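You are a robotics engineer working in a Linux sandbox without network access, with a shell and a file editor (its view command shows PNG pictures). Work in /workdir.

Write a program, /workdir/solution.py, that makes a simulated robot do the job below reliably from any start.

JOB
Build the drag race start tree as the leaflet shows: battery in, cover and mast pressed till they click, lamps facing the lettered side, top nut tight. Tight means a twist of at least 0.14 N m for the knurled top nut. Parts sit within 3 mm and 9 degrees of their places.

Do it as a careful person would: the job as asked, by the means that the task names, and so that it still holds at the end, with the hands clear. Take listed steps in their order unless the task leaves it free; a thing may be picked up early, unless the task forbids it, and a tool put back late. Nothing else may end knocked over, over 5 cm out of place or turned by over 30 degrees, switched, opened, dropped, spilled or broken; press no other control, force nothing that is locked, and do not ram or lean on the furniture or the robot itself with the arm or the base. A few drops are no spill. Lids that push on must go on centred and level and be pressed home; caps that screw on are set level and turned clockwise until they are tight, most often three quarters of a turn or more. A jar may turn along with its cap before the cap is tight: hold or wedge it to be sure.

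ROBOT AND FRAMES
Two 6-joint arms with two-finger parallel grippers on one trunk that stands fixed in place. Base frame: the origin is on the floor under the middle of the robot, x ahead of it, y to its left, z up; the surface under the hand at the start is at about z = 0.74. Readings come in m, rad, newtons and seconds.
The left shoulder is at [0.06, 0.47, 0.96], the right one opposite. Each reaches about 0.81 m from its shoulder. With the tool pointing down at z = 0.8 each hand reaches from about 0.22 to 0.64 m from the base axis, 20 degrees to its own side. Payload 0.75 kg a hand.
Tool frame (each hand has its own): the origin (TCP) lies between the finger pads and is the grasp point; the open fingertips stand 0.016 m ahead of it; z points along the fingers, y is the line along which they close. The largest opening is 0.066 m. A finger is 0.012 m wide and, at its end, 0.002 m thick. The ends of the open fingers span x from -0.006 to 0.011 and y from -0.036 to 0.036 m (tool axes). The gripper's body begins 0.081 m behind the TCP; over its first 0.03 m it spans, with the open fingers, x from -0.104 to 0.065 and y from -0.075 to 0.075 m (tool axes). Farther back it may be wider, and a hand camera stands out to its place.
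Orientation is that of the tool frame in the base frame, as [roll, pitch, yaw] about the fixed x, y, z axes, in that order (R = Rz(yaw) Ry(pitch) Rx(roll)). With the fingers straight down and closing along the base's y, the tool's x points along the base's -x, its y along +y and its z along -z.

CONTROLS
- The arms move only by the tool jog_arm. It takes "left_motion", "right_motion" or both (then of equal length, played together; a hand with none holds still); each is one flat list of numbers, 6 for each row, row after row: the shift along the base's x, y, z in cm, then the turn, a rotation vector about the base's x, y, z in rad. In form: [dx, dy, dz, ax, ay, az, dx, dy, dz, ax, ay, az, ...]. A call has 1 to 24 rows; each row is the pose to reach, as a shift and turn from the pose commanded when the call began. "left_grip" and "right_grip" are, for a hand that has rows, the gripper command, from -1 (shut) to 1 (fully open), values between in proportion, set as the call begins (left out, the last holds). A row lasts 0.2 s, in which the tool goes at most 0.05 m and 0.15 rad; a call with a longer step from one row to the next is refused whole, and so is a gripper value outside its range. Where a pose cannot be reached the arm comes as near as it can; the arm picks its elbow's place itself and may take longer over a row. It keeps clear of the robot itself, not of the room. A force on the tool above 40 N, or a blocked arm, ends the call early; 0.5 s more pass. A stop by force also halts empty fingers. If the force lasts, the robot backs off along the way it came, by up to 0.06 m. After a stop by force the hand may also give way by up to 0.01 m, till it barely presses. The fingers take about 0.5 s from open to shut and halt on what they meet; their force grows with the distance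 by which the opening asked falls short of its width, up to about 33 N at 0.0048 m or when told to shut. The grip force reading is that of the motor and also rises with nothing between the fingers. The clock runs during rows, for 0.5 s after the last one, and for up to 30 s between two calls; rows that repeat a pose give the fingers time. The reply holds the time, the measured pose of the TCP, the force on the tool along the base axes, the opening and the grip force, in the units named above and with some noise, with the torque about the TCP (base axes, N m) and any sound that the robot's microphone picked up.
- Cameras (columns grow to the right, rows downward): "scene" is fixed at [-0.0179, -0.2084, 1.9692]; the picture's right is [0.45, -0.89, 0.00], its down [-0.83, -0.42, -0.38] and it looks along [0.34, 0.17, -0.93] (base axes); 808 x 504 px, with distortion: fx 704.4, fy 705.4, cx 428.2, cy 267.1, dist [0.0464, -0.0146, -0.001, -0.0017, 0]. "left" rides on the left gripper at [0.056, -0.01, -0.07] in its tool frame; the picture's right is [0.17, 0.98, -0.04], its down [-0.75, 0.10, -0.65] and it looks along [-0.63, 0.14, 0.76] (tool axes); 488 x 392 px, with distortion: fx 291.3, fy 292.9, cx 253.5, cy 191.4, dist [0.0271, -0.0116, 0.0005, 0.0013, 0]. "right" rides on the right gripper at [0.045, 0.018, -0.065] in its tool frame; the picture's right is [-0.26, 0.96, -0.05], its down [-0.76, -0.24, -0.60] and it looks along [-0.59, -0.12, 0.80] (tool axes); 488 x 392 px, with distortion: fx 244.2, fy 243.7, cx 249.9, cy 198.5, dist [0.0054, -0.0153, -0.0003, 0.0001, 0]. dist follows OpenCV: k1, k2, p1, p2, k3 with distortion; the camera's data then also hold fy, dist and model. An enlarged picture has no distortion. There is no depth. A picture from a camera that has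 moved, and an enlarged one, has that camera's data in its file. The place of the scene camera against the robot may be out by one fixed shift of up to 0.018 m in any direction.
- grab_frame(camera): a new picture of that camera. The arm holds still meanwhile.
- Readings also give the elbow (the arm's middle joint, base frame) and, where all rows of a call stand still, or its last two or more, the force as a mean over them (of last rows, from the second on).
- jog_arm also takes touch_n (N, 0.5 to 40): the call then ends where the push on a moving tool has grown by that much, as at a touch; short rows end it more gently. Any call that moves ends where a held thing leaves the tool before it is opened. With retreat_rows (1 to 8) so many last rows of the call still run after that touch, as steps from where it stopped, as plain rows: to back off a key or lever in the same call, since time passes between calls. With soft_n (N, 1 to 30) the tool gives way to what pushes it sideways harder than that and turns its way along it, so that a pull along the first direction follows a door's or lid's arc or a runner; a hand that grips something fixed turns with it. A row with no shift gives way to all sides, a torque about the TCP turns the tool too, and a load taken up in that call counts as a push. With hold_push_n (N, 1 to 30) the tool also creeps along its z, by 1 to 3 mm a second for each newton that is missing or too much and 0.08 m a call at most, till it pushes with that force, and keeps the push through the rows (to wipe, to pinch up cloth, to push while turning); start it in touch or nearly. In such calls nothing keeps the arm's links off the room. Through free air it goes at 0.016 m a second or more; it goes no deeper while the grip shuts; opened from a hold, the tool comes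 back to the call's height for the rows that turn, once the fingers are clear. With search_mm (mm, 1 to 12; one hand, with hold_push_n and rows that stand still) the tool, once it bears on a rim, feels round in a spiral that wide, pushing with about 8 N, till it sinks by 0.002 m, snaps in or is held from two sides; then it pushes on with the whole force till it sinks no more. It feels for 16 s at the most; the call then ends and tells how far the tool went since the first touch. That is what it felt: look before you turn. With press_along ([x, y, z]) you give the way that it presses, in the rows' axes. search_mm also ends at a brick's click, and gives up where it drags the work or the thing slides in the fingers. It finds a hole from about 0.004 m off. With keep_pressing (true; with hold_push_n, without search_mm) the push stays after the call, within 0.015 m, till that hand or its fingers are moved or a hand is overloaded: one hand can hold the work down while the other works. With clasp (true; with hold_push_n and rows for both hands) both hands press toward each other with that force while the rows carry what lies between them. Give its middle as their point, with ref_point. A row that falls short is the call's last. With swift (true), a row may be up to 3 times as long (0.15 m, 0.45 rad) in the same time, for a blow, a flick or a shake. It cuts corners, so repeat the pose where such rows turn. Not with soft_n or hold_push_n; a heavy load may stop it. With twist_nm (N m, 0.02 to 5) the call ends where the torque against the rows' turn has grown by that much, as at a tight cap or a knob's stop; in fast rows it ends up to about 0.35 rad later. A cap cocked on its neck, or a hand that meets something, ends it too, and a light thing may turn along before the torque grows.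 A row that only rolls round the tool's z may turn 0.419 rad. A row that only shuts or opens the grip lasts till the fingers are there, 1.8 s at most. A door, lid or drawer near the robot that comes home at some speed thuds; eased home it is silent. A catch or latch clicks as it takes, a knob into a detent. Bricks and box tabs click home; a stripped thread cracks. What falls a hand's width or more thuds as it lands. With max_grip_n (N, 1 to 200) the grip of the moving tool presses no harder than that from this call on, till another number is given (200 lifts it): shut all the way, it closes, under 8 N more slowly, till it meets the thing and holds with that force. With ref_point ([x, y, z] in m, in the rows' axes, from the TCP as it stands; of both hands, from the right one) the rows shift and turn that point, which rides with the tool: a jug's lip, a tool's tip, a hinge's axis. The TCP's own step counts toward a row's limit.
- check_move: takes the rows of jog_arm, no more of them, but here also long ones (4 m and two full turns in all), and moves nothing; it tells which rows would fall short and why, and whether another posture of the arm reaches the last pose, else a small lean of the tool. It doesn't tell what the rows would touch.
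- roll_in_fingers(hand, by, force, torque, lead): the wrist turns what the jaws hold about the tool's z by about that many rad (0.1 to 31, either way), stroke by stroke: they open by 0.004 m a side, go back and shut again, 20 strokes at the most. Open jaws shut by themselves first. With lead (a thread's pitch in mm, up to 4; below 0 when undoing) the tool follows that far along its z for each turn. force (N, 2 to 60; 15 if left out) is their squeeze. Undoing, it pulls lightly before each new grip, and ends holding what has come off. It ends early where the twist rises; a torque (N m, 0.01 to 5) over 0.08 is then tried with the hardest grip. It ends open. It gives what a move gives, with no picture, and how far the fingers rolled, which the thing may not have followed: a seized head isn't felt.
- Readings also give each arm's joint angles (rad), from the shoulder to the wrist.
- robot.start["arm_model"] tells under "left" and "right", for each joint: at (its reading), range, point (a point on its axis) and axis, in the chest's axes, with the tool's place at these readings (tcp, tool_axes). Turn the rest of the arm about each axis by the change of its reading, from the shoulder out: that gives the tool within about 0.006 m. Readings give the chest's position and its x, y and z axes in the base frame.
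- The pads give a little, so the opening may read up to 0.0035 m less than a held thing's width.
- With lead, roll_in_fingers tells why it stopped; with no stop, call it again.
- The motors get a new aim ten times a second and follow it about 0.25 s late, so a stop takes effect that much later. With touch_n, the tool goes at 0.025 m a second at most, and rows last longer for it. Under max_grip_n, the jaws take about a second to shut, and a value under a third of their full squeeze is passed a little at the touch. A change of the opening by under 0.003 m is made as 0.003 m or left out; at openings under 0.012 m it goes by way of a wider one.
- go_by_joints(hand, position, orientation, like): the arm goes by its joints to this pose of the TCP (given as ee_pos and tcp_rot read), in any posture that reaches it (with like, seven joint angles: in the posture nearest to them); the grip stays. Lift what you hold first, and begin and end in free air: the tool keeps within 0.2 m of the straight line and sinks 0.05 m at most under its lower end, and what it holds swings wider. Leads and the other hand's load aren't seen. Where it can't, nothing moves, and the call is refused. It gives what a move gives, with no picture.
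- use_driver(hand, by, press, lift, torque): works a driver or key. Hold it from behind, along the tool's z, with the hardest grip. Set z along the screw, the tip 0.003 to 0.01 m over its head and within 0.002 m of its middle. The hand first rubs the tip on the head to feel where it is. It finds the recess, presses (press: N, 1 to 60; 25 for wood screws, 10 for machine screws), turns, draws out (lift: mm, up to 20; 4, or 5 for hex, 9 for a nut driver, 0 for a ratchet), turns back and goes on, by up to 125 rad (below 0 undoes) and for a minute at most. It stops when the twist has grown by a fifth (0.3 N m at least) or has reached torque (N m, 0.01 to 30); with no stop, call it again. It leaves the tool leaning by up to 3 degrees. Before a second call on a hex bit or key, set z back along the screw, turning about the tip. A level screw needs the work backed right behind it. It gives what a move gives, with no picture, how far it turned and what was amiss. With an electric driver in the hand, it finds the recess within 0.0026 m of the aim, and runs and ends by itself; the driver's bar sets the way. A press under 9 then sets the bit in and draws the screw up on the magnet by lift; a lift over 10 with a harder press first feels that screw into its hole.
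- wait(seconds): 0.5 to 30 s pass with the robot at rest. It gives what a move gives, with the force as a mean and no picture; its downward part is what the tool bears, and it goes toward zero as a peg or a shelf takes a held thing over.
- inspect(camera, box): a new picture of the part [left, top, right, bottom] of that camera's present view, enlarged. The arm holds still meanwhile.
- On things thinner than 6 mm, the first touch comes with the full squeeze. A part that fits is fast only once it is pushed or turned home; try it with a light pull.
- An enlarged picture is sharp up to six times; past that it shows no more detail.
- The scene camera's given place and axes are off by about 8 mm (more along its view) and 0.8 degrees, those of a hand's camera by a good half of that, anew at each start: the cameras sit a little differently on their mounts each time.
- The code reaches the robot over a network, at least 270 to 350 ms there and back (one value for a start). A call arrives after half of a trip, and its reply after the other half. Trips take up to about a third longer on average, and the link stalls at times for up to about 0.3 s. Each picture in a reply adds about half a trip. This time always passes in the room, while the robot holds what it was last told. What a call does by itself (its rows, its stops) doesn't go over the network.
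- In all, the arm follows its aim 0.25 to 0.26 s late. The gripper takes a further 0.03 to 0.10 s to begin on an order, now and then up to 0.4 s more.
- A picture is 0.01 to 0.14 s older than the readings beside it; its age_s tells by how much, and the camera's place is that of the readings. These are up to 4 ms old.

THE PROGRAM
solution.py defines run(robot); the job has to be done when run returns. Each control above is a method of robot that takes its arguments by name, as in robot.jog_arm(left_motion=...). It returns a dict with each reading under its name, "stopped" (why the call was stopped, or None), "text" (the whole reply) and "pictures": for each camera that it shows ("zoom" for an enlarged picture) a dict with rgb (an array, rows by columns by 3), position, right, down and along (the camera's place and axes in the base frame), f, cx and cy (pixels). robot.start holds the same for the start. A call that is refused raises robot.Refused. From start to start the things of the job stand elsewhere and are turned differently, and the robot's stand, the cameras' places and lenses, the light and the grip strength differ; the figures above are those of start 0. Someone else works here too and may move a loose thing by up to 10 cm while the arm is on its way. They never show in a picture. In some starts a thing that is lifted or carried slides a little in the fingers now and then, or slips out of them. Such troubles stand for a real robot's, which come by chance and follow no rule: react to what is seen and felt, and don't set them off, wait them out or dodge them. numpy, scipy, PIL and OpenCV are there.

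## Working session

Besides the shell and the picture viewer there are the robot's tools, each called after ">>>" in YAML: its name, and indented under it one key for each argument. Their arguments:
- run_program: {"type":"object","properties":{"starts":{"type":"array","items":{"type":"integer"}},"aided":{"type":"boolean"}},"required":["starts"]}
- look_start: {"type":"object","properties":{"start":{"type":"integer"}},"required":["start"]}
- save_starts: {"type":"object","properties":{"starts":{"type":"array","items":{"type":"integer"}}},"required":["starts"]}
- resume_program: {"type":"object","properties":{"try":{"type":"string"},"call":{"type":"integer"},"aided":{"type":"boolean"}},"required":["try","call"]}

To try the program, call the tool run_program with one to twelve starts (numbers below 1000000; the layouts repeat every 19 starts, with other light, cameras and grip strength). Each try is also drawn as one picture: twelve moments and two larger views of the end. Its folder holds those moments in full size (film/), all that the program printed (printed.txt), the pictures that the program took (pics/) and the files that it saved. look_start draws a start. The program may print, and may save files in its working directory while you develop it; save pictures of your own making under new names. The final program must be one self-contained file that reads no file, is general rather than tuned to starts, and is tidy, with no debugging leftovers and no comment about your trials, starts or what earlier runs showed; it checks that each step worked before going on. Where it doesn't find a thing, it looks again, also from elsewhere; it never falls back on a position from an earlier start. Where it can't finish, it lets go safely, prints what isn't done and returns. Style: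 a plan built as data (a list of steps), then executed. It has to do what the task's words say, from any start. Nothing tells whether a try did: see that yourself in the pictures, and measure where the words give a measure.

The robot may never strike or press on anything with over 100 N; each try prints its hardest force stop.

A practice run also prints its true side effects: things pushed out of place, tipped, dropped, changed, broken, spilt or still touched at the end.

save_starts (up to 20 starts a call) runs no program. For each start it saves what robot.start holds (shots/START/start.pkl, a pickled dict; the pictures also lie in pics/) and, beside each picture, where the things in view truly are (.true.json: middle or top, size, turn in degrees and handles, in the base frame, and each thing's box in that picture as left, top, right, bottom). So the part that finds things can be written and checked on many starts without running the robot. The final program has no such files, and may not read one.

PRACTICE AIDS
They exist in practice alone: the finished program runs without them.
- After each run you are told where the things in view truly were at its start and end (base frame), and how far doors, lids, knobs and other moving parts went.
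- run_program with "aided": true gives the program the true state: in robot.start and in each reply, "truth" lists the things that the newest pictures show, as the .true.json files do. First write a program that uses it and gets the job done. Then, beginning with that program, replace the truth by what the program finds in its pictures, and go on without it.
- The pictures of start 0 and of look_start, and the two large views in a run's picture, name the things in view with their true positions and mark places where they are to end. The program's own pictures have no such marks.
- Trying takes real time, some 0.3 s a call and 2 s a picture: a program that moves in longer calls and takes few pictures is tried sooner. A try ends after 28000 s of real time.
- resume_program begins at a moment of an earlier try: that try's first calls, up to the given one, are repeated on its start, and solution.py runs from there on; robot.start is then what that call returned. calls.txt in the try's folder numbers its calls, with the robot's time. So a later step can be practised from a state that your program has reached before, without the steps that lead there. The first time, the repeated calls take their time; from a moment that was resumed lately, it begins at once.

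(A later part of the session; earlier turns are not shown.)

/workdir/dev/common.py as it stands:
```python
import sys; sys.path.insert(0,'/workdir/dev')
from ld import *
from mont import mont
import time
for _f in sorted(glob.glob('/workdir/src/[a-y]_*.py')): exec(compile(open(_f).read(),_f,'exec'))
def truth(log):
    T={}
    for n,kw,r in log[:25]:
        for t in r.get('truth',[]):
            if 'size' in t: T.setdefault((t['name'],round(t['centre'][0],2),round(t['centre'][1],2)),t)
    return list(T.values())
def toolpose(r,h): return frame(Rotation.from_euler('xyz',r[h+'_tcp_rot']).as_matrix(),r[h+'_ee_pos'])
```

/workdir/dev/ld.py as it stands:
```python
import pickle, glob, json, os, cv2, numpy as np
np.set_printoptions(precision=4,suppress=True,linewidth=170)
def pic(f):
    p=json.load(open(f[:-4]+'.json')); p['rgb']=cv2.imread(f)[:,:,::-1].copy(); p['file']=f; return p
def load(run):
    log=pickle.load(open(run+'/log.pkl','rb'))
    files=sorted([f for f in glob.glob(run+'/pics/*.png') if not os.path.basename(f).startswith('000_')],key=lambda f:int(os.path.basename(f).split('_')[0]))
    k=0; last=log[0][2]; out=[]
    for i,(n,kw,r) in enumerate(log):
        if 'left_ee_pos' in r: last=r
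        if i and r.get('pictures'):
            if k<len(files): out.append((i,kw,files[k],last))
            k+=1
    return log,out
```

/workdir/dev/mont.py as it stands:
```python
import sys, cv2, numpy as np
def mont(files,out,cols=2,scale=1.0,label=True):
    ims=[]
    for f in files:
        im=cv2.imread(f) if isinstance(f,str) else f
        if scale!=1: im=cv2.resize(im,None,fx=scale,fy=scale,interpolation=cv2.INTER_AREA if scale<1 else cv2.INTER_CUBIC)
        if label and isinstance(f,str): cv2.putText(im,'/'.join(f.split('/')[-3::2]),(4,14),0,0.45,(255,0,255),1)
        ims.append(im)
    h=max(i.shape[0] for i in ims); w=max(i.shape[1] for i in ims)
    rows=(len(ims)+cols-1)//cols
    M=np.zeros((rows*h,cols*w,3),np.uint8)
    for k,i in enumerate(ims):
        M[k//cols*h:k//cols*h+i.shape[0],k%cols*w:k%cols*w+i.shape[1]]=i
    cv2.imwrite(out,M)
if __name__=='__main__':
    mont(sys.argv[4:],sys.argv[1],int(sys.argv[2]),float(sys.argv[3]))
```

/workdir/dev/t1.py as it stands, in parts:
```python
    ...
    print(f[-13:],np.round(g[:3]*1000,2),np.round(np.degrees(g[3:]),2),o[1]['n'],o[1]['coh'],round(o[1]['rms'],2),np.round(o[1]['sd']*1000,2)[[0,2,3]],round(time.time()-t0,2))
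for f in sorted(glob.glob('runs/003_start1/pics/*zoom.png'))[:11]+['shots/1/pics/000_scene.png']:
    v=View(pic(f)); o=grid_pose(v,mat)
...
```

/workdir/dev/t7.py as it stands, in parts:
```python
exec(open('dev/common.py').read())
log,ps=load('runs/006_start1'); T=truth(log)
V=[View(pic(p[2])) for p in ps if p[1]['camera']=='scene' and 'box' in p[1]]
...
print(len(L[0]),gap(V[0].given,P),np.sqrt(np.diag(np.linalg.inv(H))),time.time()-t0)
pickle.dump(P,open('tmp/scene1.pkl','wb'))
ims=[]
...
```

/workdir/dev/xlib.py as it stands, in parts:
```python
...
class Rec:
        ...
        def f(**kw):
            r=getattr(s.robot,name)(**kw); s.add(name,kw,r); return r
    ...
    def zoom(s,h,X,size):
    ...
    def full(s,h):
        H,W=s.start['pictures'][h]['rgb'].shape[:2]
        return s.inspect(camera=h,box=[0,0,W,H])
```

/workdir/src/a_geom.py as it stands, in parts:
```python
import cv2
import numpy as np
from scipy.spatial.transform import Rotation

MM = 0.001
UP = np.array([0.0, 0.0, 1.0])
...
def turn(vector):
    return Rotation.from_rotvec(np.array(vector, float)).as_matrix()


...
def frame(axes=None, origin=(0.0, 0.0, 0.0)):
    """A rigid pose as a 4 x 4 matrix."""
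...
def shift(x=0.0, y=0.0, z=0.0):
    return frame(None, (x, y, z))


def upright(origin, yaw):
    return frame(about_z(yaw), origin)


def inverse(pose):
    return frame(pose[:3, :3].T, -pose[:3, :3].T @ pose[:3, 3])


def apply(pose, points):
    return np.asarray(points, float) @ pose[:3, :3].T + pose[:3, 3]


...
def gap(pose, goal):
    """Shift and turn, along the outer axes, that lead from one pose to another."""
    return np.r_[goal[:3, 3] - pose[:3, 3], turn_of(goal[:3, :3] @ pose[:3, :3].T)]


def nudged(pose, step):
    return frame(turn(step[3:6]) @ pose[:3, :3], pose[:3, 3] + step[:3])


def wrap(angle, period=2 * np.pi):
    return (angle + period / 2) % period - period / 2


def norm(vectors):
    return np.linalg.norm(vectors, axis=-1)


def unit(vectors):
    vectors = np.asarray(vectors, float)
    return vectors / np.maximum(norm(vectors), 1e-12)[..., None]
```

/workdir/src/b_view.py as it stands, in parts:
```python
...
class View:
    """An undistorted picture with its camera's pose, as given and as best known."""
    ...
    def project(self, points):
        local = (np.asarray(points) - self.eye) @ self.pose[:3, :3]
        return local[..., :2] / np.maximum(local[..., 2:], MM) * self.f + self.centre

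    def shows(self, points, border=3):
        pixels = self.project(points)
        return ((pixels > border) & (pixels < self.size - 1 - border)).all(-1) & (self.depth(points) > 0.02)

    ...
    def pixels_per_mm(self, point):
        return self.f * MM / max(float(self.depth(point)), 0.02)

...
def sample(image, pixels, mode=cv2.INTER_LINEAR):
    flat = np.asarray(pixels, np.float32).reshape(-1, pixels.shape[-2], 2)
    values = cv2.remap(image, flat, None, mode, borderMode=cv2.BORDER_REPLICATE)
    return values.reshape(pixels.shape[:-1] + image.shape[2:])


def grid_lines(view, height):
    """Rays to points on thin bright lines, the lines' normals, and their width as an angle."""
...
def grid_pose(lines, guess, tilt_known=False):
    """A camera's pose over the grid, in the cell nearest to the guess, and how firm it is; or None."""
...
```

View /workdir/tmp/a.png

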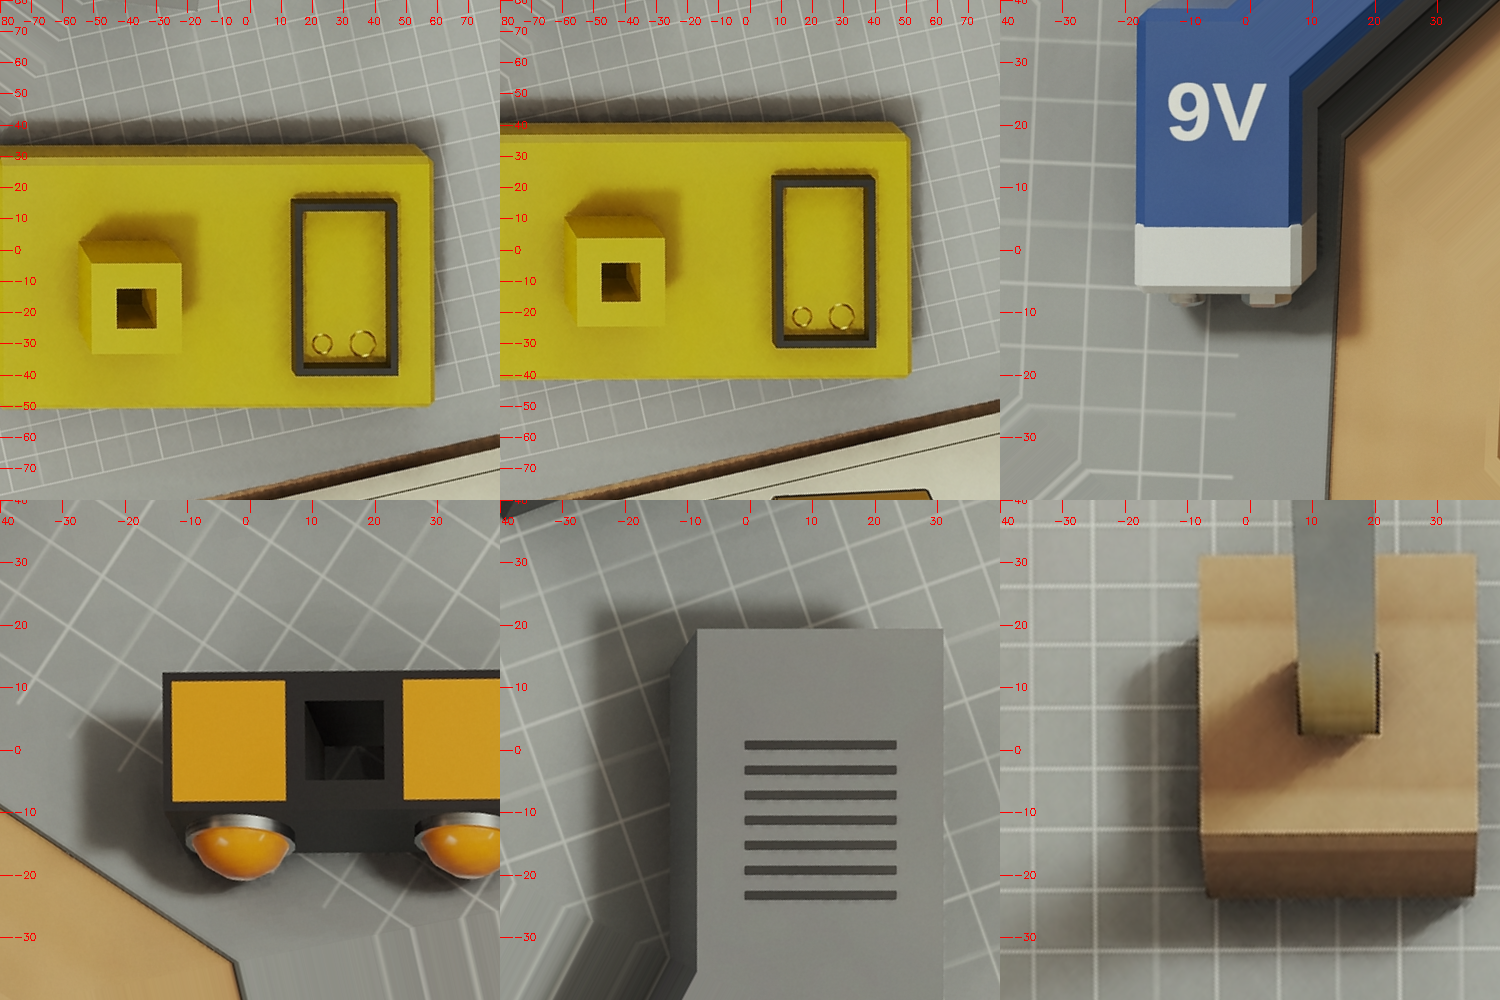

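```bash
cd /workdir && cat > src/c_edges.py <<'E'

# ---------------------------------------------------------------- edge models and their fit to pictures

class Shape:
    """The edges by which a thing is recognised and the convex solids that hide them; built in mm."""

    def __init__(self, spacing=1.5):
        self.spacing = spacing
        self.rows = np.zeros((0, 11))
        self.solids = []

    def line(self, start, end, dark=(0, 0, 0), weight=1.0, radius=0.0):
        """A straight edge; dark points to its darker side. With a radius: the outline of a cylinder."""
        start, end = np.array(start, float), np.array(end, float)
        count = max(1, int(norm(end - start) / self.spacing))
        points = start + np.outer((np.arange(count) + 0.75) / (count + 0.5), end - start)
        rest = np.r_[unit(end - start), dark, weight, radius * MM]
        self.rows = np.vstack([self.rows, np.c_[points * MM, np.tile(rest, (count, 1))]])

    def loop(self, corners, inside=0, weight=1.0):
        """A closed outline whose inside is darker (-1), brighter (1) or either (0)."""
        for start, end in zip(corners, np.roll(corners, -1, 0)):
            self.line(start, end, inside * unit((start + end) / 2 - corners.mean(0)), weight)

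    def solid(self, *outlines):
        planes = ConvexHull(np.vstack(outlines) * MM).equations
        self.solids.append(np.unique(planes.round(7), axis=0))

    def prism(self, lower, upper, weights=(1.0, 1.0, 1.0)):
        """A solid between two outlines, with weights for its lower, rising and upper edges."""
        self.solid(lower, upper)
        self.loop(lower, weight=weights[0])
        self.loop(upper, weight=weights[2])
        for start, end in zip(lower, upper):
            self.line(start, end, weight=weights[1])
        self.rows = self.rows[self.rows[:, 9] > 0]

    def placed(self, pose=np.eye(4), scale=1.0):
        other = Shape()
        axes = pose[:3, :3].T
        other.rows = np.c_[apply(pose, self.rows[:, :3] * scale), self.rows[:, 3:6] @ axes,
                           self.rows[:, 6:9] @ axes, self.rows[:, 9], self.rows[:, 10] * scale]
        for planes in self.solids:
            normals = planes[:, :3] @ axes
            other.solids.append(np.c_[normals, planes[:, 3] * scale - normals @ pose[:3, 3]])
        return other

    def __add__(self, other):
        both = Shape()
        both.rows, both.solids = np.vstack([self.rows, other.rows]), self.solids + other.solids
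        return both

    def seen(self, eye, pose, blockers=()):
        """The rows, in the thing's own frame, of the edge points that can be seen from the eye."""
        rows, local = self.rows.copy(), apply(inverse(pose), eye)
        rows[:, :3] += rows[:, 10:] * unit(np.cross(rows[:, 3:6], rows[:, :3] - local))
        rows = rows[~hidden(local, rows[:, :3], self.solids, -0.1 * MM)]
        return rows[~hidden(eye, apply(pose, rows[:, :3]), blockers, 0.4 * MM)]


def rectangle(half_x, half_y, z, x=0.0, y=0.0):
    return np.array([[x + a * half_x, y + b * half_y, z] for a, b in ((-1, -1), (1, -1), (1, 1), (-1, 1))], float)


def circle(radius, z, sides=24):
    angles = np.arange(sides) * 2 * np.pi / sides
    return np.c_[radius * np.cos(angles), radius * np.sin(angles), np.full(sides, float(z))]


def hidden(eye, points, solids, margin):
    """Which points lie behind or in one of the solids, grown by the margin."""
    behind = np.zeros(len(points), bool)
    for planes in solids:
        rate = (points - eye) @ planes[:, :3].T
        cut = (margin - planes[:, :3] @ eye - planes[:, 3]) / np.where(np.abs(rate) < 1e-12, 1e-12, rate)
        enter = np.where(rate <= -1e-12, cut, 0.0).max(1, initial=0.0)
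        behind |= enter < np.where(rate > -1e-12, cut, 1.0).min(1, initial=1.0)
    return behind


def outline(view, rows, pose):
    """Pixels of edge points, their normals toward the brighter side, and whether that side is known."""
    pixels = view.project(apply(pose, rows[:, :3]))
    along = view.project(apply(pose, rows[:, :3] + 0.1 * MM * rows[:, 3:6])) - pixels
    normals = unit(along)[:, ::-1] * (1, -1)
    dark = ((view.project(apply(pose, rows[:, :3] + 0.1 * MM * rows[:, 6:9])) - pixels) * normals).sum(1)
    return pixels, np.where(dark[:, None] > 0, -normals, normals), rows[:, 6:9].any(1)


def without_grid(view, density):
    """The picture with thin bright lines taken out, on a scale that lifts the dark tones."""
    size = int(np.clip(2 * round(0.45 * density + 0.3) + 1, 3, 9))
    if ("plain", size) not in view.cache:
        opened = cv2.morphologyEx(cv2.GaussianBlur(view.rgb, (0, 0), 0.7), cv2.MORPH_OPEN,
                                  cv2.getStructuringElement(cv2.MORPH_ELLIPSE if size > 3 else cv2.MORPH_RECT, (size, size)))
        view.cache["plain", size] = np.log(opened.astype(np.float32) + 120)
    return view.cache["plain", size]


def edge_maps(view, density, slack):
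    """For 16 signed and 8 unsigned directions, how near (within about slack mm) a matching edge is."""
    factor = min(1.0, round(1.3 / (slack * density), 2))
    if ("edges", factor) not in view.cache:
        image = cv2.resize(without_grid(view, density), None, fx=factor, fy=factor, interpolation=cv2.INTER_AREA)
        gx, gy = cv2.Scharr(image, -1, 1, 0, scale=1 / 16), cv2.Scharr(image, -1, 0, 1, scale=1 / 16)
        size = np.sqrt((gx * gx + gy * gy).mean(2))
        angle = 0.5 * np.arctan2(2 * (gx * gy).sum(2), (gx * gx - gy * gy).sum(2))
        normal = np.dstack([np.cos(angle), np.sin(angle)])
        light = image.max(2)
        angle += np.pi * (cv2.Scharr(light, -1, 1, 0) * normal[..., 0] + cv2.Scharr(light, -1, 0, 1) * normal[..., 1] < 0)
        here = np.indices(size.shape, np.float32)[::-1].transpose(1, 2, 0)
        crest = size >= 0.95 * np.maximum(sample(size, here + normal), sample(size, here - normal))
        strength = crest * np.clip(np.log(np.maximum(size, 1e-6) / 0.012) / np.log(7), 0, 1)
        maps = np.zeros((24,) + size.shape, np.uint8)
        for k in range(16):
            match = (240 * strength * np.clip(2 - np.abs(wrap(angle - k * np.pi / 8)) / 0.24, 0, 1)).astype(np.uint8)
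            near = cv2.dilate(match, np.ones((3, 3), np.uint8))
            maps[k] = match // 6 + near // 2 + cv2.dilate(near, np.ones((3, 3), np.uint8)) // 3
        maps[16:] = np.maximum(maps[:8], maps[8:16])
        maps[:, [0, -1]] = maps[:, :, [0, -1]] = 0
        view.cache["edges", factor] = maps
    return view.cache["edges", factor], factor


def map_index(normals, signed):
    step = np.round(np.arctan2(normals[:, 1], normals[:, 0]) / (np.pi / 8)).astype(int)
    return np.where(signed, step % 16, 16 + step % 8)


def thinned(rows, count):
    """So many rows, drawn evenly by their weight."""
    total = np.cumsum(rows[:, 9])
    return rows[np.searchsorted(total, (np.arange(count) + 0.5) / count * total[-1])]


def matches(view, shape, pose, offsets, slack, blockers=(), count=120):
    """How well the picture bears out the thing at the pose moved by each offset, from 0 to 1."""
    rows = shape.seen(view.eye, pose, blockers)
    rows = rows[view.shows(apply(pose, rows[:, :3]))]
    if len(rows) < 8:
        return np.zeros(len(offsets))
    rows = thinned(rows, count)
    points = apply(pose, rows[:, :3])
    density = 1.25 ** round(np.log(view.pixels_per_mm(points.mean(0))) / np.log(1.25))
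    maps, factor = edge_maps(view, density, slack)
    pixels = ((view.project(points + offsets[:, None]) + 0.5) * factor).astype(int)
    pixels = np.clip(pixels, 0, np.array(maps.shape[:0:-1]) - 1)
    return maps[map_index(*outline(view, rows, pose)[1:]), pixels[..., 1], pixels[..., 0]].mean(1) / 240


def lattice(reach, step, first=(1, 0, 0), second=(0, 1, 0)):
    ticks = np.arange(-round(reach / step), round(reach / step) + 1) * step
    return (ticks[:, None, None] * np.array(first) + ticks[None, :, None] * np.array(second)).reshape(-1, 3)


def seek(view, shape, pose, reach, swing, plane=np.eye(3), blockers=()):
    """The best match among shifts along the plane's first two axes and turns about its third."""
    middle = apply(pose, shape.rows[:, :3].mean(0))
    size = norm(np.cross(apply(pose, shape.rows[:, :3]) - middle, plane[:, 2])).max()
    for slack in (1.6, 0.7):
        offsets = lattice(reach, slack * MM, plane[:, 0], plane[:, 1])
        step = 1.5 * slack * MM / size
        found = []
        for angle in np.arange(-round(swing / step), round(swing / step) + 1) * step:
            turned = shift(*middle) @ frame(turn(plane[:, 2] * angle)) @ shift(*-middle) @ pose
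            scores = matches(view, shape, turned, offsets, slack, blockers) - 0.5 * norm(offsets) - 0.02 * abs(angle)
            found.append((scores.max(), offsets[scores.argmax()], turned))
        _, offset, turned = max(found, key=lambda entry: entry[0])
        pose, middle = shift(*offset) @ turned, middle + offset
        reach, swing = min(reach, 2.1 * MM), min(swing, step)
    return pose


def edge_offsets(view, image, pixels, normals, signed, reach):
    """How far along its normal each point's edge lies in the picture, and how distinct it is."""
    ticks = np.arange(-np.ceil(reach) - 2, np.ceil(reach) + 2.1, 0.5)
    sideways = normals[:, ::-1] * (1, -1)
    lines = pixels[:, None] + ticks[:, None] * normals[:, None]
    profile = sum(sample(image, lines + k * sideways[:, None], cv2.INTER_CUBIC) for k in (-2, -1, 0, 1, 2)) / 5
    rise = profile[:, 4:] - profile[:, :-4]
    size = np.sqrt((rise * rise).mean(2))
    size[signed[:, None] & (profile[:, 4:].max(2) < profile[:, :-4].max(2))] = 0
    inner, ticks = size[:, 1:-1], ticks[3:-3]
    peak = (inner >= size[:, :-2]) & (inner > size[:, 2:])
    merit = peak * np.sqrt(np.clip(inner - 0.006, 0, 0.12)) / (1 + (1.6 * ticks / reach) ** 2)
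    each, best = np.arange(len(size)), merit.argmax(1)
    before, top, after = (size[each, best + k] for k in range(3))
    fine = 0.25 * (after - before) / np.maximum(2 * top - before - after, 1e-9)
    return ticks[best] + np.clip(fine, -0.3, 0.3), (merit[each, best] > 0) * np.clip((top - 0.008) / 0.03, 0, 1)


@dataclass
class Fit:
    pose: np.ndarray
    scale: float
    share: float
    count: float


def fit(sights, shape, pose, loose, axes=np.eye(3), prior=None, reaches=(1.5, 1.0, 0.6, 0.4, 0.3)):
    """Refine a pose on (view, blockers) pairs. Loose: the prior's spread along and about the axes, and in scale."""
    prior = pose if prior is None else prior
    middle = shape.rows[:, :3].mean(0)
    basis = np.kron(np.eye(2), axes)
    scale, share, count = 1.0, 0.0, 0.0
    for reach in reaches:
        firmness = np.diag(1 / np.square(loose))
        pull = firmness @ np.r_[gap(pose @ shift(*middle), prior @ shift(*middle)) @ basis, 1 - scale]
        hits = count = 0.0
        for view, blockers in sights:
            rows = shape.placed(scale=scale).seen(view.eye, pose, blockers)
            rows = rows[view.shows(apply(pose, rows[:, :3]), 5)]
            if len(rows) < 4:
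                continue
            points = apply(pose, rows[:, :3])
            density = view.pixels_per_mm(points.mean(0))
            pixels, normals, signed = outline(view, rows, pose)
            span = max(reach * density, 1.5)
            miss, distinct = edge_offsets(view, without_grid(view, density), pixels, normals, signed, span)
            arms = points - apply(pose, middle)
            moves = [a + 0 * arms for a in axes.T] + [np.cross(a, arms) for a in axes.T] + [points - pose[:3, 3]]
            slope = np.stack([((view.project(points + 1e-5 * m) - pixels) * normals).sum(1) for m in moves], 1) / 1e-5
            weight = rows[:, 9] * distinct / (1 + (miss / (0.5 * span)) ** 2) ** 2
            firmness += slope.T * weight @ slope
            pull += slope.T @ (weight * miss)
            hits += (rows[:, 9] * distinct * (np.abs(miss) < max(0.3 * density, 1.0))).sum()
            count += rows[:, 9].sum()
        step = np.linalg.solve(firmness, pull)
        pose = nudged(pose @ shift(*middle), basis @ step[:6]) @ shift(*-middle)
        scale, share = scale * (1 + step[6]), hits / max(count, 1.0)
    return Fit(pose, scale, share, count)


FIXED = 1e-6
ON_TABLE = (0.01, 0.01, FIXED, FIXED, FIXED, 0.2, FIXED)

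E
sed -i 's/^import cv2$/from dataclasses import dataclass\n\nimport cv2/; s/^from scipy.spatial.transform import Rotation/from scipy.spatial import ConvexHull\nfrom scipy.spatial.transform import Rotation/' src/a_geom.py
cat > dev/pshapes.py <<'E'
def base_shape(L=70.,W=40.,H=14.,ch=2.5,sx=-29.,sw=14.,sh=38.,hole=6.3,bx=43.,bw=16.5,bl=27.5,iw=14.,il=25.,bh=18.):
    s=Shape(2.0)
    s.prism(rectangle(L,W,ch),rectangle(L,W,H-ch),(0.2,0,0.4))
    s.prism(rectangle(L,W,H-ch),rectangle(L-ch,W-ch,H),(0,0,0.3))
    s.prism(rectangle(sw,sw,H,sx),rectangle(sw,sw,sh,sx),(0.3,0.5,0.7))
    s.loop(rectangle(hole,hole,sh,sx),-1,2)
    s.loop(rectangle(bw,bl,bh,bx)); s.loop(rectangle(iw,il,bh,bx))
    s.loop(rectangle(bw,bl,H,bx),-1); s.loop(rectangle(iw,il,H,bx),1)
    for k in (-1,1):
        s.solid(*(rectangle((bw-iw)/2,bl,z,bx+k*(bw+iw)/2) for z in (H-1,bh)))
        s.solid(*(rectangle(bw,(bl-il)/2,z,bx,k*(bl+il)/2) for z in (H-1,bh)))
    return s
def pod_shape(L=29.,W=11.,H=21.,qx=18.6,qa=9.15,qb=9.6,qh=21.,hole=6.35,lx=18.3,lr=8.75,lz=10.5,ly=1.7):
    s=Shape()
    s.prism(rectangle(L,W,0),rectangle(L,W,H),(0.3,0.5,0.6))
    s.loop(rectangle(hole,hole,H),-1,0.6)
    for k in (-1,1):
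        s.loop(rectangle(qa,qb,qh,k*qx),1,1.5)
        ring=lambda r,y: circle(r,-W-y,16)[:,[0,2,1]]+(k*lx,0,lz)
        s.loop(ring(lr,ly),0,0.5)
        s.solid(ring(lr,-1),ring(lr,ly)); s.solid(ring(7.5,ly),ring(5.3,5.3),ring(1.5,7))
    return s
def cover_shape(W=19.7,L=30.7,H=23.,vw=12.15,vl=0.7,p=4.,vh=23.):
    s=Shape()
    s.prism(rectangle(W,L,0),rectangle(W,L,H),(0.6,1,1))
    for k in range(-3,4): s.loop(rectangle(vw,vl,vh,0,k*p),-1,0.6)
    return s
def battery_shape(W=13.25,back=24.25,front=-21.25,H=17.5,ch=1.5,band=-11.):
    s=Shape()
    y,l=(back+front)/2,(back-front)/2
    s.prism(rectangle(W,l,ch,0,y),rectangle(W,l,H-ch,0,y),(0.5,0,0.7))
    s.prism(rectangle(W,l,H-ch,0,y),rectangle(W-ch,l-ch,H,0,y),(0,0,0.7))
    s.line((-W+ch,band,H),(W-ch,band,H),(0,1,0),2)
    for k in (-1,1): s.line((k*W,band,ch),(k*W,band,H-ch),(0,1,0))
    return s
def nut_shape(r=13.,H=18.,rk=13.4):
    s=Shape()
    s.prism(circle(r,0),circle(r,H),(0.6,0,1))
    for k in (-1,1): s.line((0,0,3),(0,0,15),radius=k*rk,weight=0.4)
    return s
def mast_shape(w=6.,H=148.,tw=4.,th=151.,r=2.8,top=163.5,bw=22.,bh=30.,rt=2.3):
    s=Shape(2)
    s.prism(rectangle(w,w,5),rectangle(w,w,H),(0,1,1))
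    s.prism(rectangle(w,w,H),rectangle(tw,tw,th),(0,1,1))
    s.solid(circle(rt,th),circle(rt,top)); s.loop(circle(rt,top,12))
    for k in (-1,1): s.line((0,0,th),(0,0,top),radius=k*r)
    s.prism(rectangle(bw,bw,0),rectangle(bw,bw,bh))
    return s
E
cat > dev/t8.py <<'E'
exec(open('dev/common.py').read()); exec(open('dev/pshapes.py').read())
import inspect
log,ps=load('runs/006_start1'); T=truth(log)
P=pickle.load(open('tmp/scene1.pkl','rb')); mat=upright([0.4,-0.15,0.749],np.radians(-99.6))
SV=[View(pic(p[2])) for p in ps if p[1]['camera']=='scene' and 'box' in p[1]]+[View(pic(f)) for f in sorted(glob.glob('runs/003_start1/pics/*zoom.png'))[:11]]
for v in SV: v.pose=P
F=dict(base=base_shape,pod=pod_shape,cover=cover_shape,battery=battery_shape,nut=nut_shape,mast=mast_shape)
objs=[]
for t in T:
    k=t['name'].split()[-1]
    if k not in F: continue
    O=upright(np.r_[t['centre'][:2],0.749]+[0.004,-0.015,0],np.radians(t['yaw'])); sh=F[k]()
    v=max(SV[:-11],key=lambda v:v.shows(apply(O,sh.rows[:,:3]),20).mean())
    O=seek(v,sh,O,0.008,0.05); f=fit([(v,()) for v in SV],sh,O,ON_TABLE); objs.append([k,f.pose]); print(k,f.share)
world=sum((F[k]().placed(O) for k,O in objs),Shape())
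HV=[]
for run,sl in (('004',slice(0,39)),('005',slice(22,40))):
    for p in load(f'runs/{run}_start1')[1][sl]:
        if 'box' not in p[1]: continue
        v=View(pic(p[2]))
        if p[1]['box']==[0,0,488,392]:
            g=grid_pose(grid_lines(v,0.749),inverse(mat)@v.given); last=None
            if g is None: continue
            v.pose=mat@g[0]; off=lattice(0.04,GRID,mat[:3,0],mat[:3,1]); sc=matches(v,world,np.eye(4),off,1.2,count=300)
            v.pose[:3,3]-=off[sc.argmax()]; print(p[2][-12:],np.sort(sc)[-2:],gap(v.given,v.pose)[:3])
            last=v.pose
        if last is None: continue
        v.pose=last; v.file=p[2]; HV.append(v)
out=[]
for k,fn in F.items():
    par={n:p.default+1e-2 for n,p in inspect.signature(fn).parameters.items()}; names=list(par)
    ob=[o for o in objs if o[0]==k]
    for reach in (2.5,2,1.5,1.5,1,1,.7,.5,.4,.3):
        sh=fn(**par); D=[]
        for n in names:
            D.append((fn(**{**par,n:par[n]+1e-5}).rows-sh.rows)/1e-5)
        H=np.eye(len(names)+3*len(ob))*0.5; b=np.zeros(len(H))
        sh2=sh.placed(); sh2.rows[:,9]=np.arange(len(sh.rows))
        for j,o in enumerate(ob):
            for v in SV+HV:
                rows=sh2.seen(v.eye,o[1]); rows=rows[v.shows(apply(o[1],rows[:,:3]),5)]
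                if len(rows)<5: continue
                idx=rows[:,9].astype(int); pts=apply(o[1],rows[:,:3]); den=v.pixels_per_mm(pts.mean(0))
                if den<2: continue
                px,nn,sg=outline(v,rows,o[1]); span=max(1.5,reach*den); miss,dis=edge_offsets(v,without_grid(v,den),px,nn,sg,span)
                side=unit(np.cross(rows[:,3:6],rows[:,:3]-apply(inverse(o[1]),v.eye)))
                J=np.zeros((len(rows),len(H)))
                dd=lambda m:((v.project(pts+1e-3*m)-px)*nn).sum(1)/1e-3
                for i,d in enumerate(D): J[:,i]=dd((d[idx,:3]+d[idx,10:]*side)@o[1][:3,:3].T)
                c=len(names)+3*j
                J[:,c]=dd(np.array([MM,0,0])); J[:,c+1]=dd(np.array([0,MM,0])); J[:,c+2]=dd(np.cross(UP,pts-o[1][:3,3])*0.02)
                w=dis/(1+(miss/(0.5*span))**2)**2
                H+=J.T*w@J; b+=J.T@(w*miss)
        st=np.linalg.solve(H,b)
        for n,d in zip(names,st): par[n]+=d
        for j,o in enumerate(ob):
            d=st[len(names)+3*j:]; o[1]=nudged(o[1],np.array([d[0]*MM,d[1]*MM,0,0,0,d[2]*0.02]))
    print(k,{n:round(float(x),2) for n,x in par.items()})
    out+=[fn(**par).placed(o[1]) for o in ob]
world=sum(out,Shape()); ims=[]
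for v in HV:
    if any(x in v.file for x in ('005_start1/pics/064','005_start1/pics/076','005_start1/pics/082','005_start1/pics/088','005_start1/pics/106','005_start1/pics/081')):
        im=v.rgb[:,:,::-1].copy()
        for p in v.project(world.seen(v.eye,np.eye(4))[:,:3]): cv2.circle(im,tuple(np.round(p*16).astype(int).clip(-1e5,1e5).astype(int).tolist()),12,(255,0,255),-1,cv2.LINE_AA,4)
        ims.append(im)
mont(ims,'tmp/a.png',3)
E
time python3 dev/t8.py
```

```text
base 0.6014886534444613
battery 0.6804296552470183
pod 0.9161046308024773
pod 0.9397667158342662
pod 0.9291368449939137
pod 0.9284315555242305
pod 0.924741580273838
pod 0.9459482541210874
cover 0.8789145574000051
mast 0.9002595615161438
nut 0.6277111868199361
006_zoom.png [0.2413 0.5912] [ 0.0091 -0.0124  0.0037]
012_zoom.png [0.2738 0.5582] [ 0.0086 -0.0122  0.0036]
018_zoom.png [0.2163 0.5228] [ 0.0058 -0.0087  0.0046]
024_zoom.png [0.2228 0.7233] [ 0.0009 -0.0092  0.0053]
030_zoom.png [0.2512 0.6302] [-0.0004 -0.0141  0.005 ]
036_zoom.png [0.2644 0.6276] [ 0.0081 -0.0099  0.0039]
042_zoom.png [0.2644 0.6284] [ 0.0079 -0.0171  0.004 ]
048_zoom.png [0.1976 0.6143] [ 0.0089 -0.0106  0.0036]
054_zoom.png [0.2662 0.7658] [ 0.0026 -0.0064  0.0054]
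060_zoom.png [0.315  0.6957] [ 0.0089 -0.0113  0.0033]
066_zoom.png [0.2089 0.5948] [ 0.0058 -0.0093  0.0042]
072_zoom.png [0.232  0.6238] [ 0.0064 -0.0171  0.0042]
078_zoom.png [0.2799 0.7441] [ 0.0093 -0.0114  0.0035]
063_zoom.png [0.2964 0.5862] [ 0.0084 -0.0151  0.0074]
069_zoom.png [0.3171 0.8199] [ 0.0079 -0.0146  0.0072]
075_zoom.png [0.3407 0.5339] [ 0.0071 -0.0115  0.0061]
081_zoom.png [0.2953 0.5221] [ 0.0061 -0.0108  0.0061]
087_zoom.png [0.1918 0.5386] [ 0.0021 -0.0098  0.0064]
093_zoom.png [0.2491 0.5041] [ 0.0028 -0.0103  0.0062]
105_zoom.png [0.2151 0.5831] [ 0.0033 -0.0103  0.0069]Traceback (most recent call last):
  File "/workdir/dev/t8.py", line 36, in <module>
    D.append((fn(**{**par,n:par[n]+1e-5}).rows-sh.rows)/1e-5)
              ~~~~~~~~~~~~~~~~~~~~~~~~~~~~~~~~^~~~~~~~
ValueError: operands could not be broadcast together with shapes (1156,11) (1160,11) 

real	0m5.702s
user	0m8.256s
sys	0m0.195s
```

View /workdir/tmp/a.png

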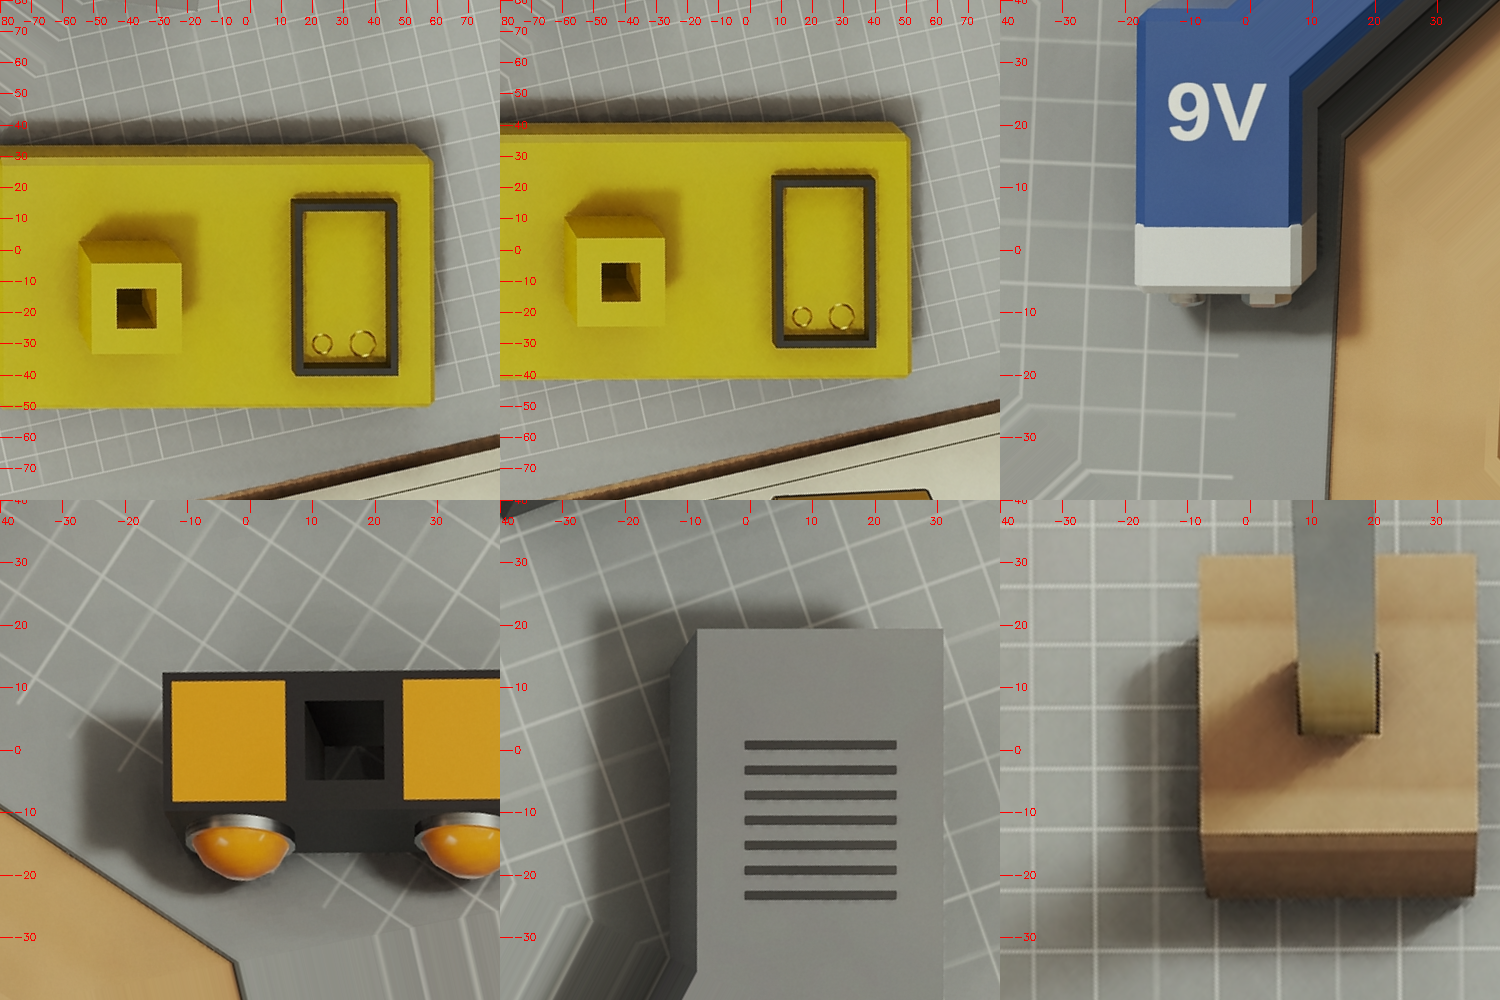

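```bash
cd /workdir && ls -la . src dev runs tmp | head -120
```

```text
.:
total 52
drwxr-xr-x  9 agent agent 4096 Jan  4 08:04 .
drwxr-xr-x 22 root  root  4096 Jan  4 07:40 ..
drwxr-xr-x  2 agent agent 4096 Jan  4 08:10 dev
drwxr-xr-x  2 agent agent 4096 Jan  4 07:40 pics
drwxr-xr-x 19 agent agent 4096 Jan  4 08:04 runs
drwxr-xr-x 22 agent agent 4096 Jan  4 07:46 shots
-rw-r--r--  1 agent agent 8518 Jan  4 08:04 solution.py
drwxr-xr-x  2 agent agent 4096 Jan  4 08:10 src
drwxr-xr-x  3 agent agent 4096 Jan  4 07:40 start0
drwxr-xr-x  2 agent agent 4096 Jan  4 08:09 tmp

dev:
total 100
drwxr-xr-x 2 agent agent 4096 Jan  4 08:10 .
drwxr-xr-x 9 agent agent 4096 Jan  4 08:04 ..
-rw-r--r-- 1 agent agent  518 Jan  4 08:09 common.py
-rw-r--r-- 1 agent agent  685 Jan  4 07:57 ld.py
-rw-r--r-- 1 agent agent  788 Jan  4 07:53 mont.py
-rw-r--r-- 1 agent agent 1149 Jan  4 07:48 overview.py
-rw-r--r-- 1 agent agent  925 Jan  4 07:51 overview2.py
-rw-r--r-- 1 agent agent 2402 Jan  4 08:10 pshapes.py
-rw-r--r-- 1 agent agent  904 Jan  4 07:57 t1.py
-rw-r--r-- 1 agent agent 1512 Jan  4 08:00 t2.py
-rw-r--r-- 1 agent agent  956 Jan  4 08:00 t3.py
-rw-r--r-- 1 agent agent  509 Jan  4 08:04 t4.py
-rw-r--r-- 1 agent agent  721 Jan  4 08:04 t5.py
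-rw-r--r-- 1 agent agent 1088 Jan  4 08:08 t6.py
-rw-r--r-- 1 agent agent 1257 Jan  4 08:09 t7.py
-rw-r--r-- 1 agent agent 3842 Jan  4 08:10 t8.py
-rw-r--r-- 1 agent agent 2429 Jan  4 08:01 t_chain.py
-rw-r--r-- 1 agent agent 1206 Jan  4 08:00 t_kin.py
-rw-r--r-- 1 agent agent 5151 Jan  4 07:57 t_view.py
-rw-r--r-- 1 agent agent 1728 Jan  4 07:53 x1.py
-rw-r--r-- 1 agent agent 1474 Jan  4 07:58 x2.py
-rw-r--r-- 1 agent agent 2940 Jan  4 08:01 x3.py
-rw-r--r-- 1 agent agent 1778 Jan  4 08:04 x4.py
-rw-r--r-- 1 agent agent 2587 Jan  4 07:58 xlib.py

runs:
total 76
drwxr-xr-x 19 agent agent 4096 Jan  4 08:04 .
drwxr-xr-x  9 agent agent 4096 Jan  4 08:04 ..
drwxr-xr-x  3 agent agent 4096 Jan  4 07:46 002_start1
drwxr-xr-x  4 agent agent 4096 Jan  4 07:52 003_start1
drwxr-xr-x  4 agent agent 4096 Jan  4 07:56 004_start1
drwxr-xr-x  4 agent agent 4096 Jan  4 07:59 005_start1
drwxr-xr-x  4 agent agent 4096 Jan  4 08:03 006_start0
drwxr-xr-x  4 agent agent 4096 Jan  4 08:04 006_start1
drwxr-xr-x  4 agent agent 4096 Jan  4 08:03 006_start10
drwxr-xr-x  4 agent agent 4096 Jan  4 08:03 006_start11
drwxr-xr-x  4 agent agent 4096 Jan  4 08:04 006_start2
drwxr-xr-x  4 agent agent 4096 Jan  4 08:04 006_start3
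drwxr-xr-x  4 agent agent 4096 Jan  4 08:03 006_start4
drwxr-xr-x  4 agent agent 4096 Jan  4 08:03 006_start5
drwxr-xr-x  4 agent agent 4096 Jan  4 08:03 006_start6
drwxr-xr-x  4 agent agent 4096 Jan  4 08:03 006_start7
drwxr-xr-x  4 agent agent 4096 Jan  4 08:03 006_start8
drwxr-xr-x  4 agent agent 4096 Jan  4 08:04 006_start9
drwxr-xr-x  4 agent agent 4096 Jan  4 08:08 007_start10

src:
total 32
drwxr-xr-x 2 agent agent  4096 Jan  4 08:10 .
drwxr-xr-x 9 agent agent  4096 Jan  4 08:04 ..
-rw-r--r-- 1 agent agent  1796 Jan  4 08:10 a_geom.py
-rw-r--r-- 1 agent agent  7545 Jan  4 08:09 b_view.py
-rw-r--r-- 1 agent agent 12210 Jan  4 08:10 c_edges.py

tmp:
total 17528
drwxr-xr-x 2 agent agent    4096 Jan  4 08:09 .
drwxr-xr-x 9 agent agent    4096 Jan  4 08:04 ..
-rw-r--r-- 1 agent agent 1751465 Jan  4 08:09 a.png
-rw-r--r-- 1 agent agent 2725328 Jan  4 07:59 b.png
-rw-r--r-- 1 agent agent 3984578 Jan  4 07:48 ov0.png
-rw-r--r-- 1 agent agent 4187692 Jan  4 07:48 ov1.png
-rw-r--r-- 1 agent agent 3946794 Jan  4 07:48 ov2.png
-rw-r--r-- 1 agent agent 1327270 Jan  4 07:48 ov3.png
-rw-r--r-- 1 agent agent     278 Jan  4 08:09 scene1.pkl
```

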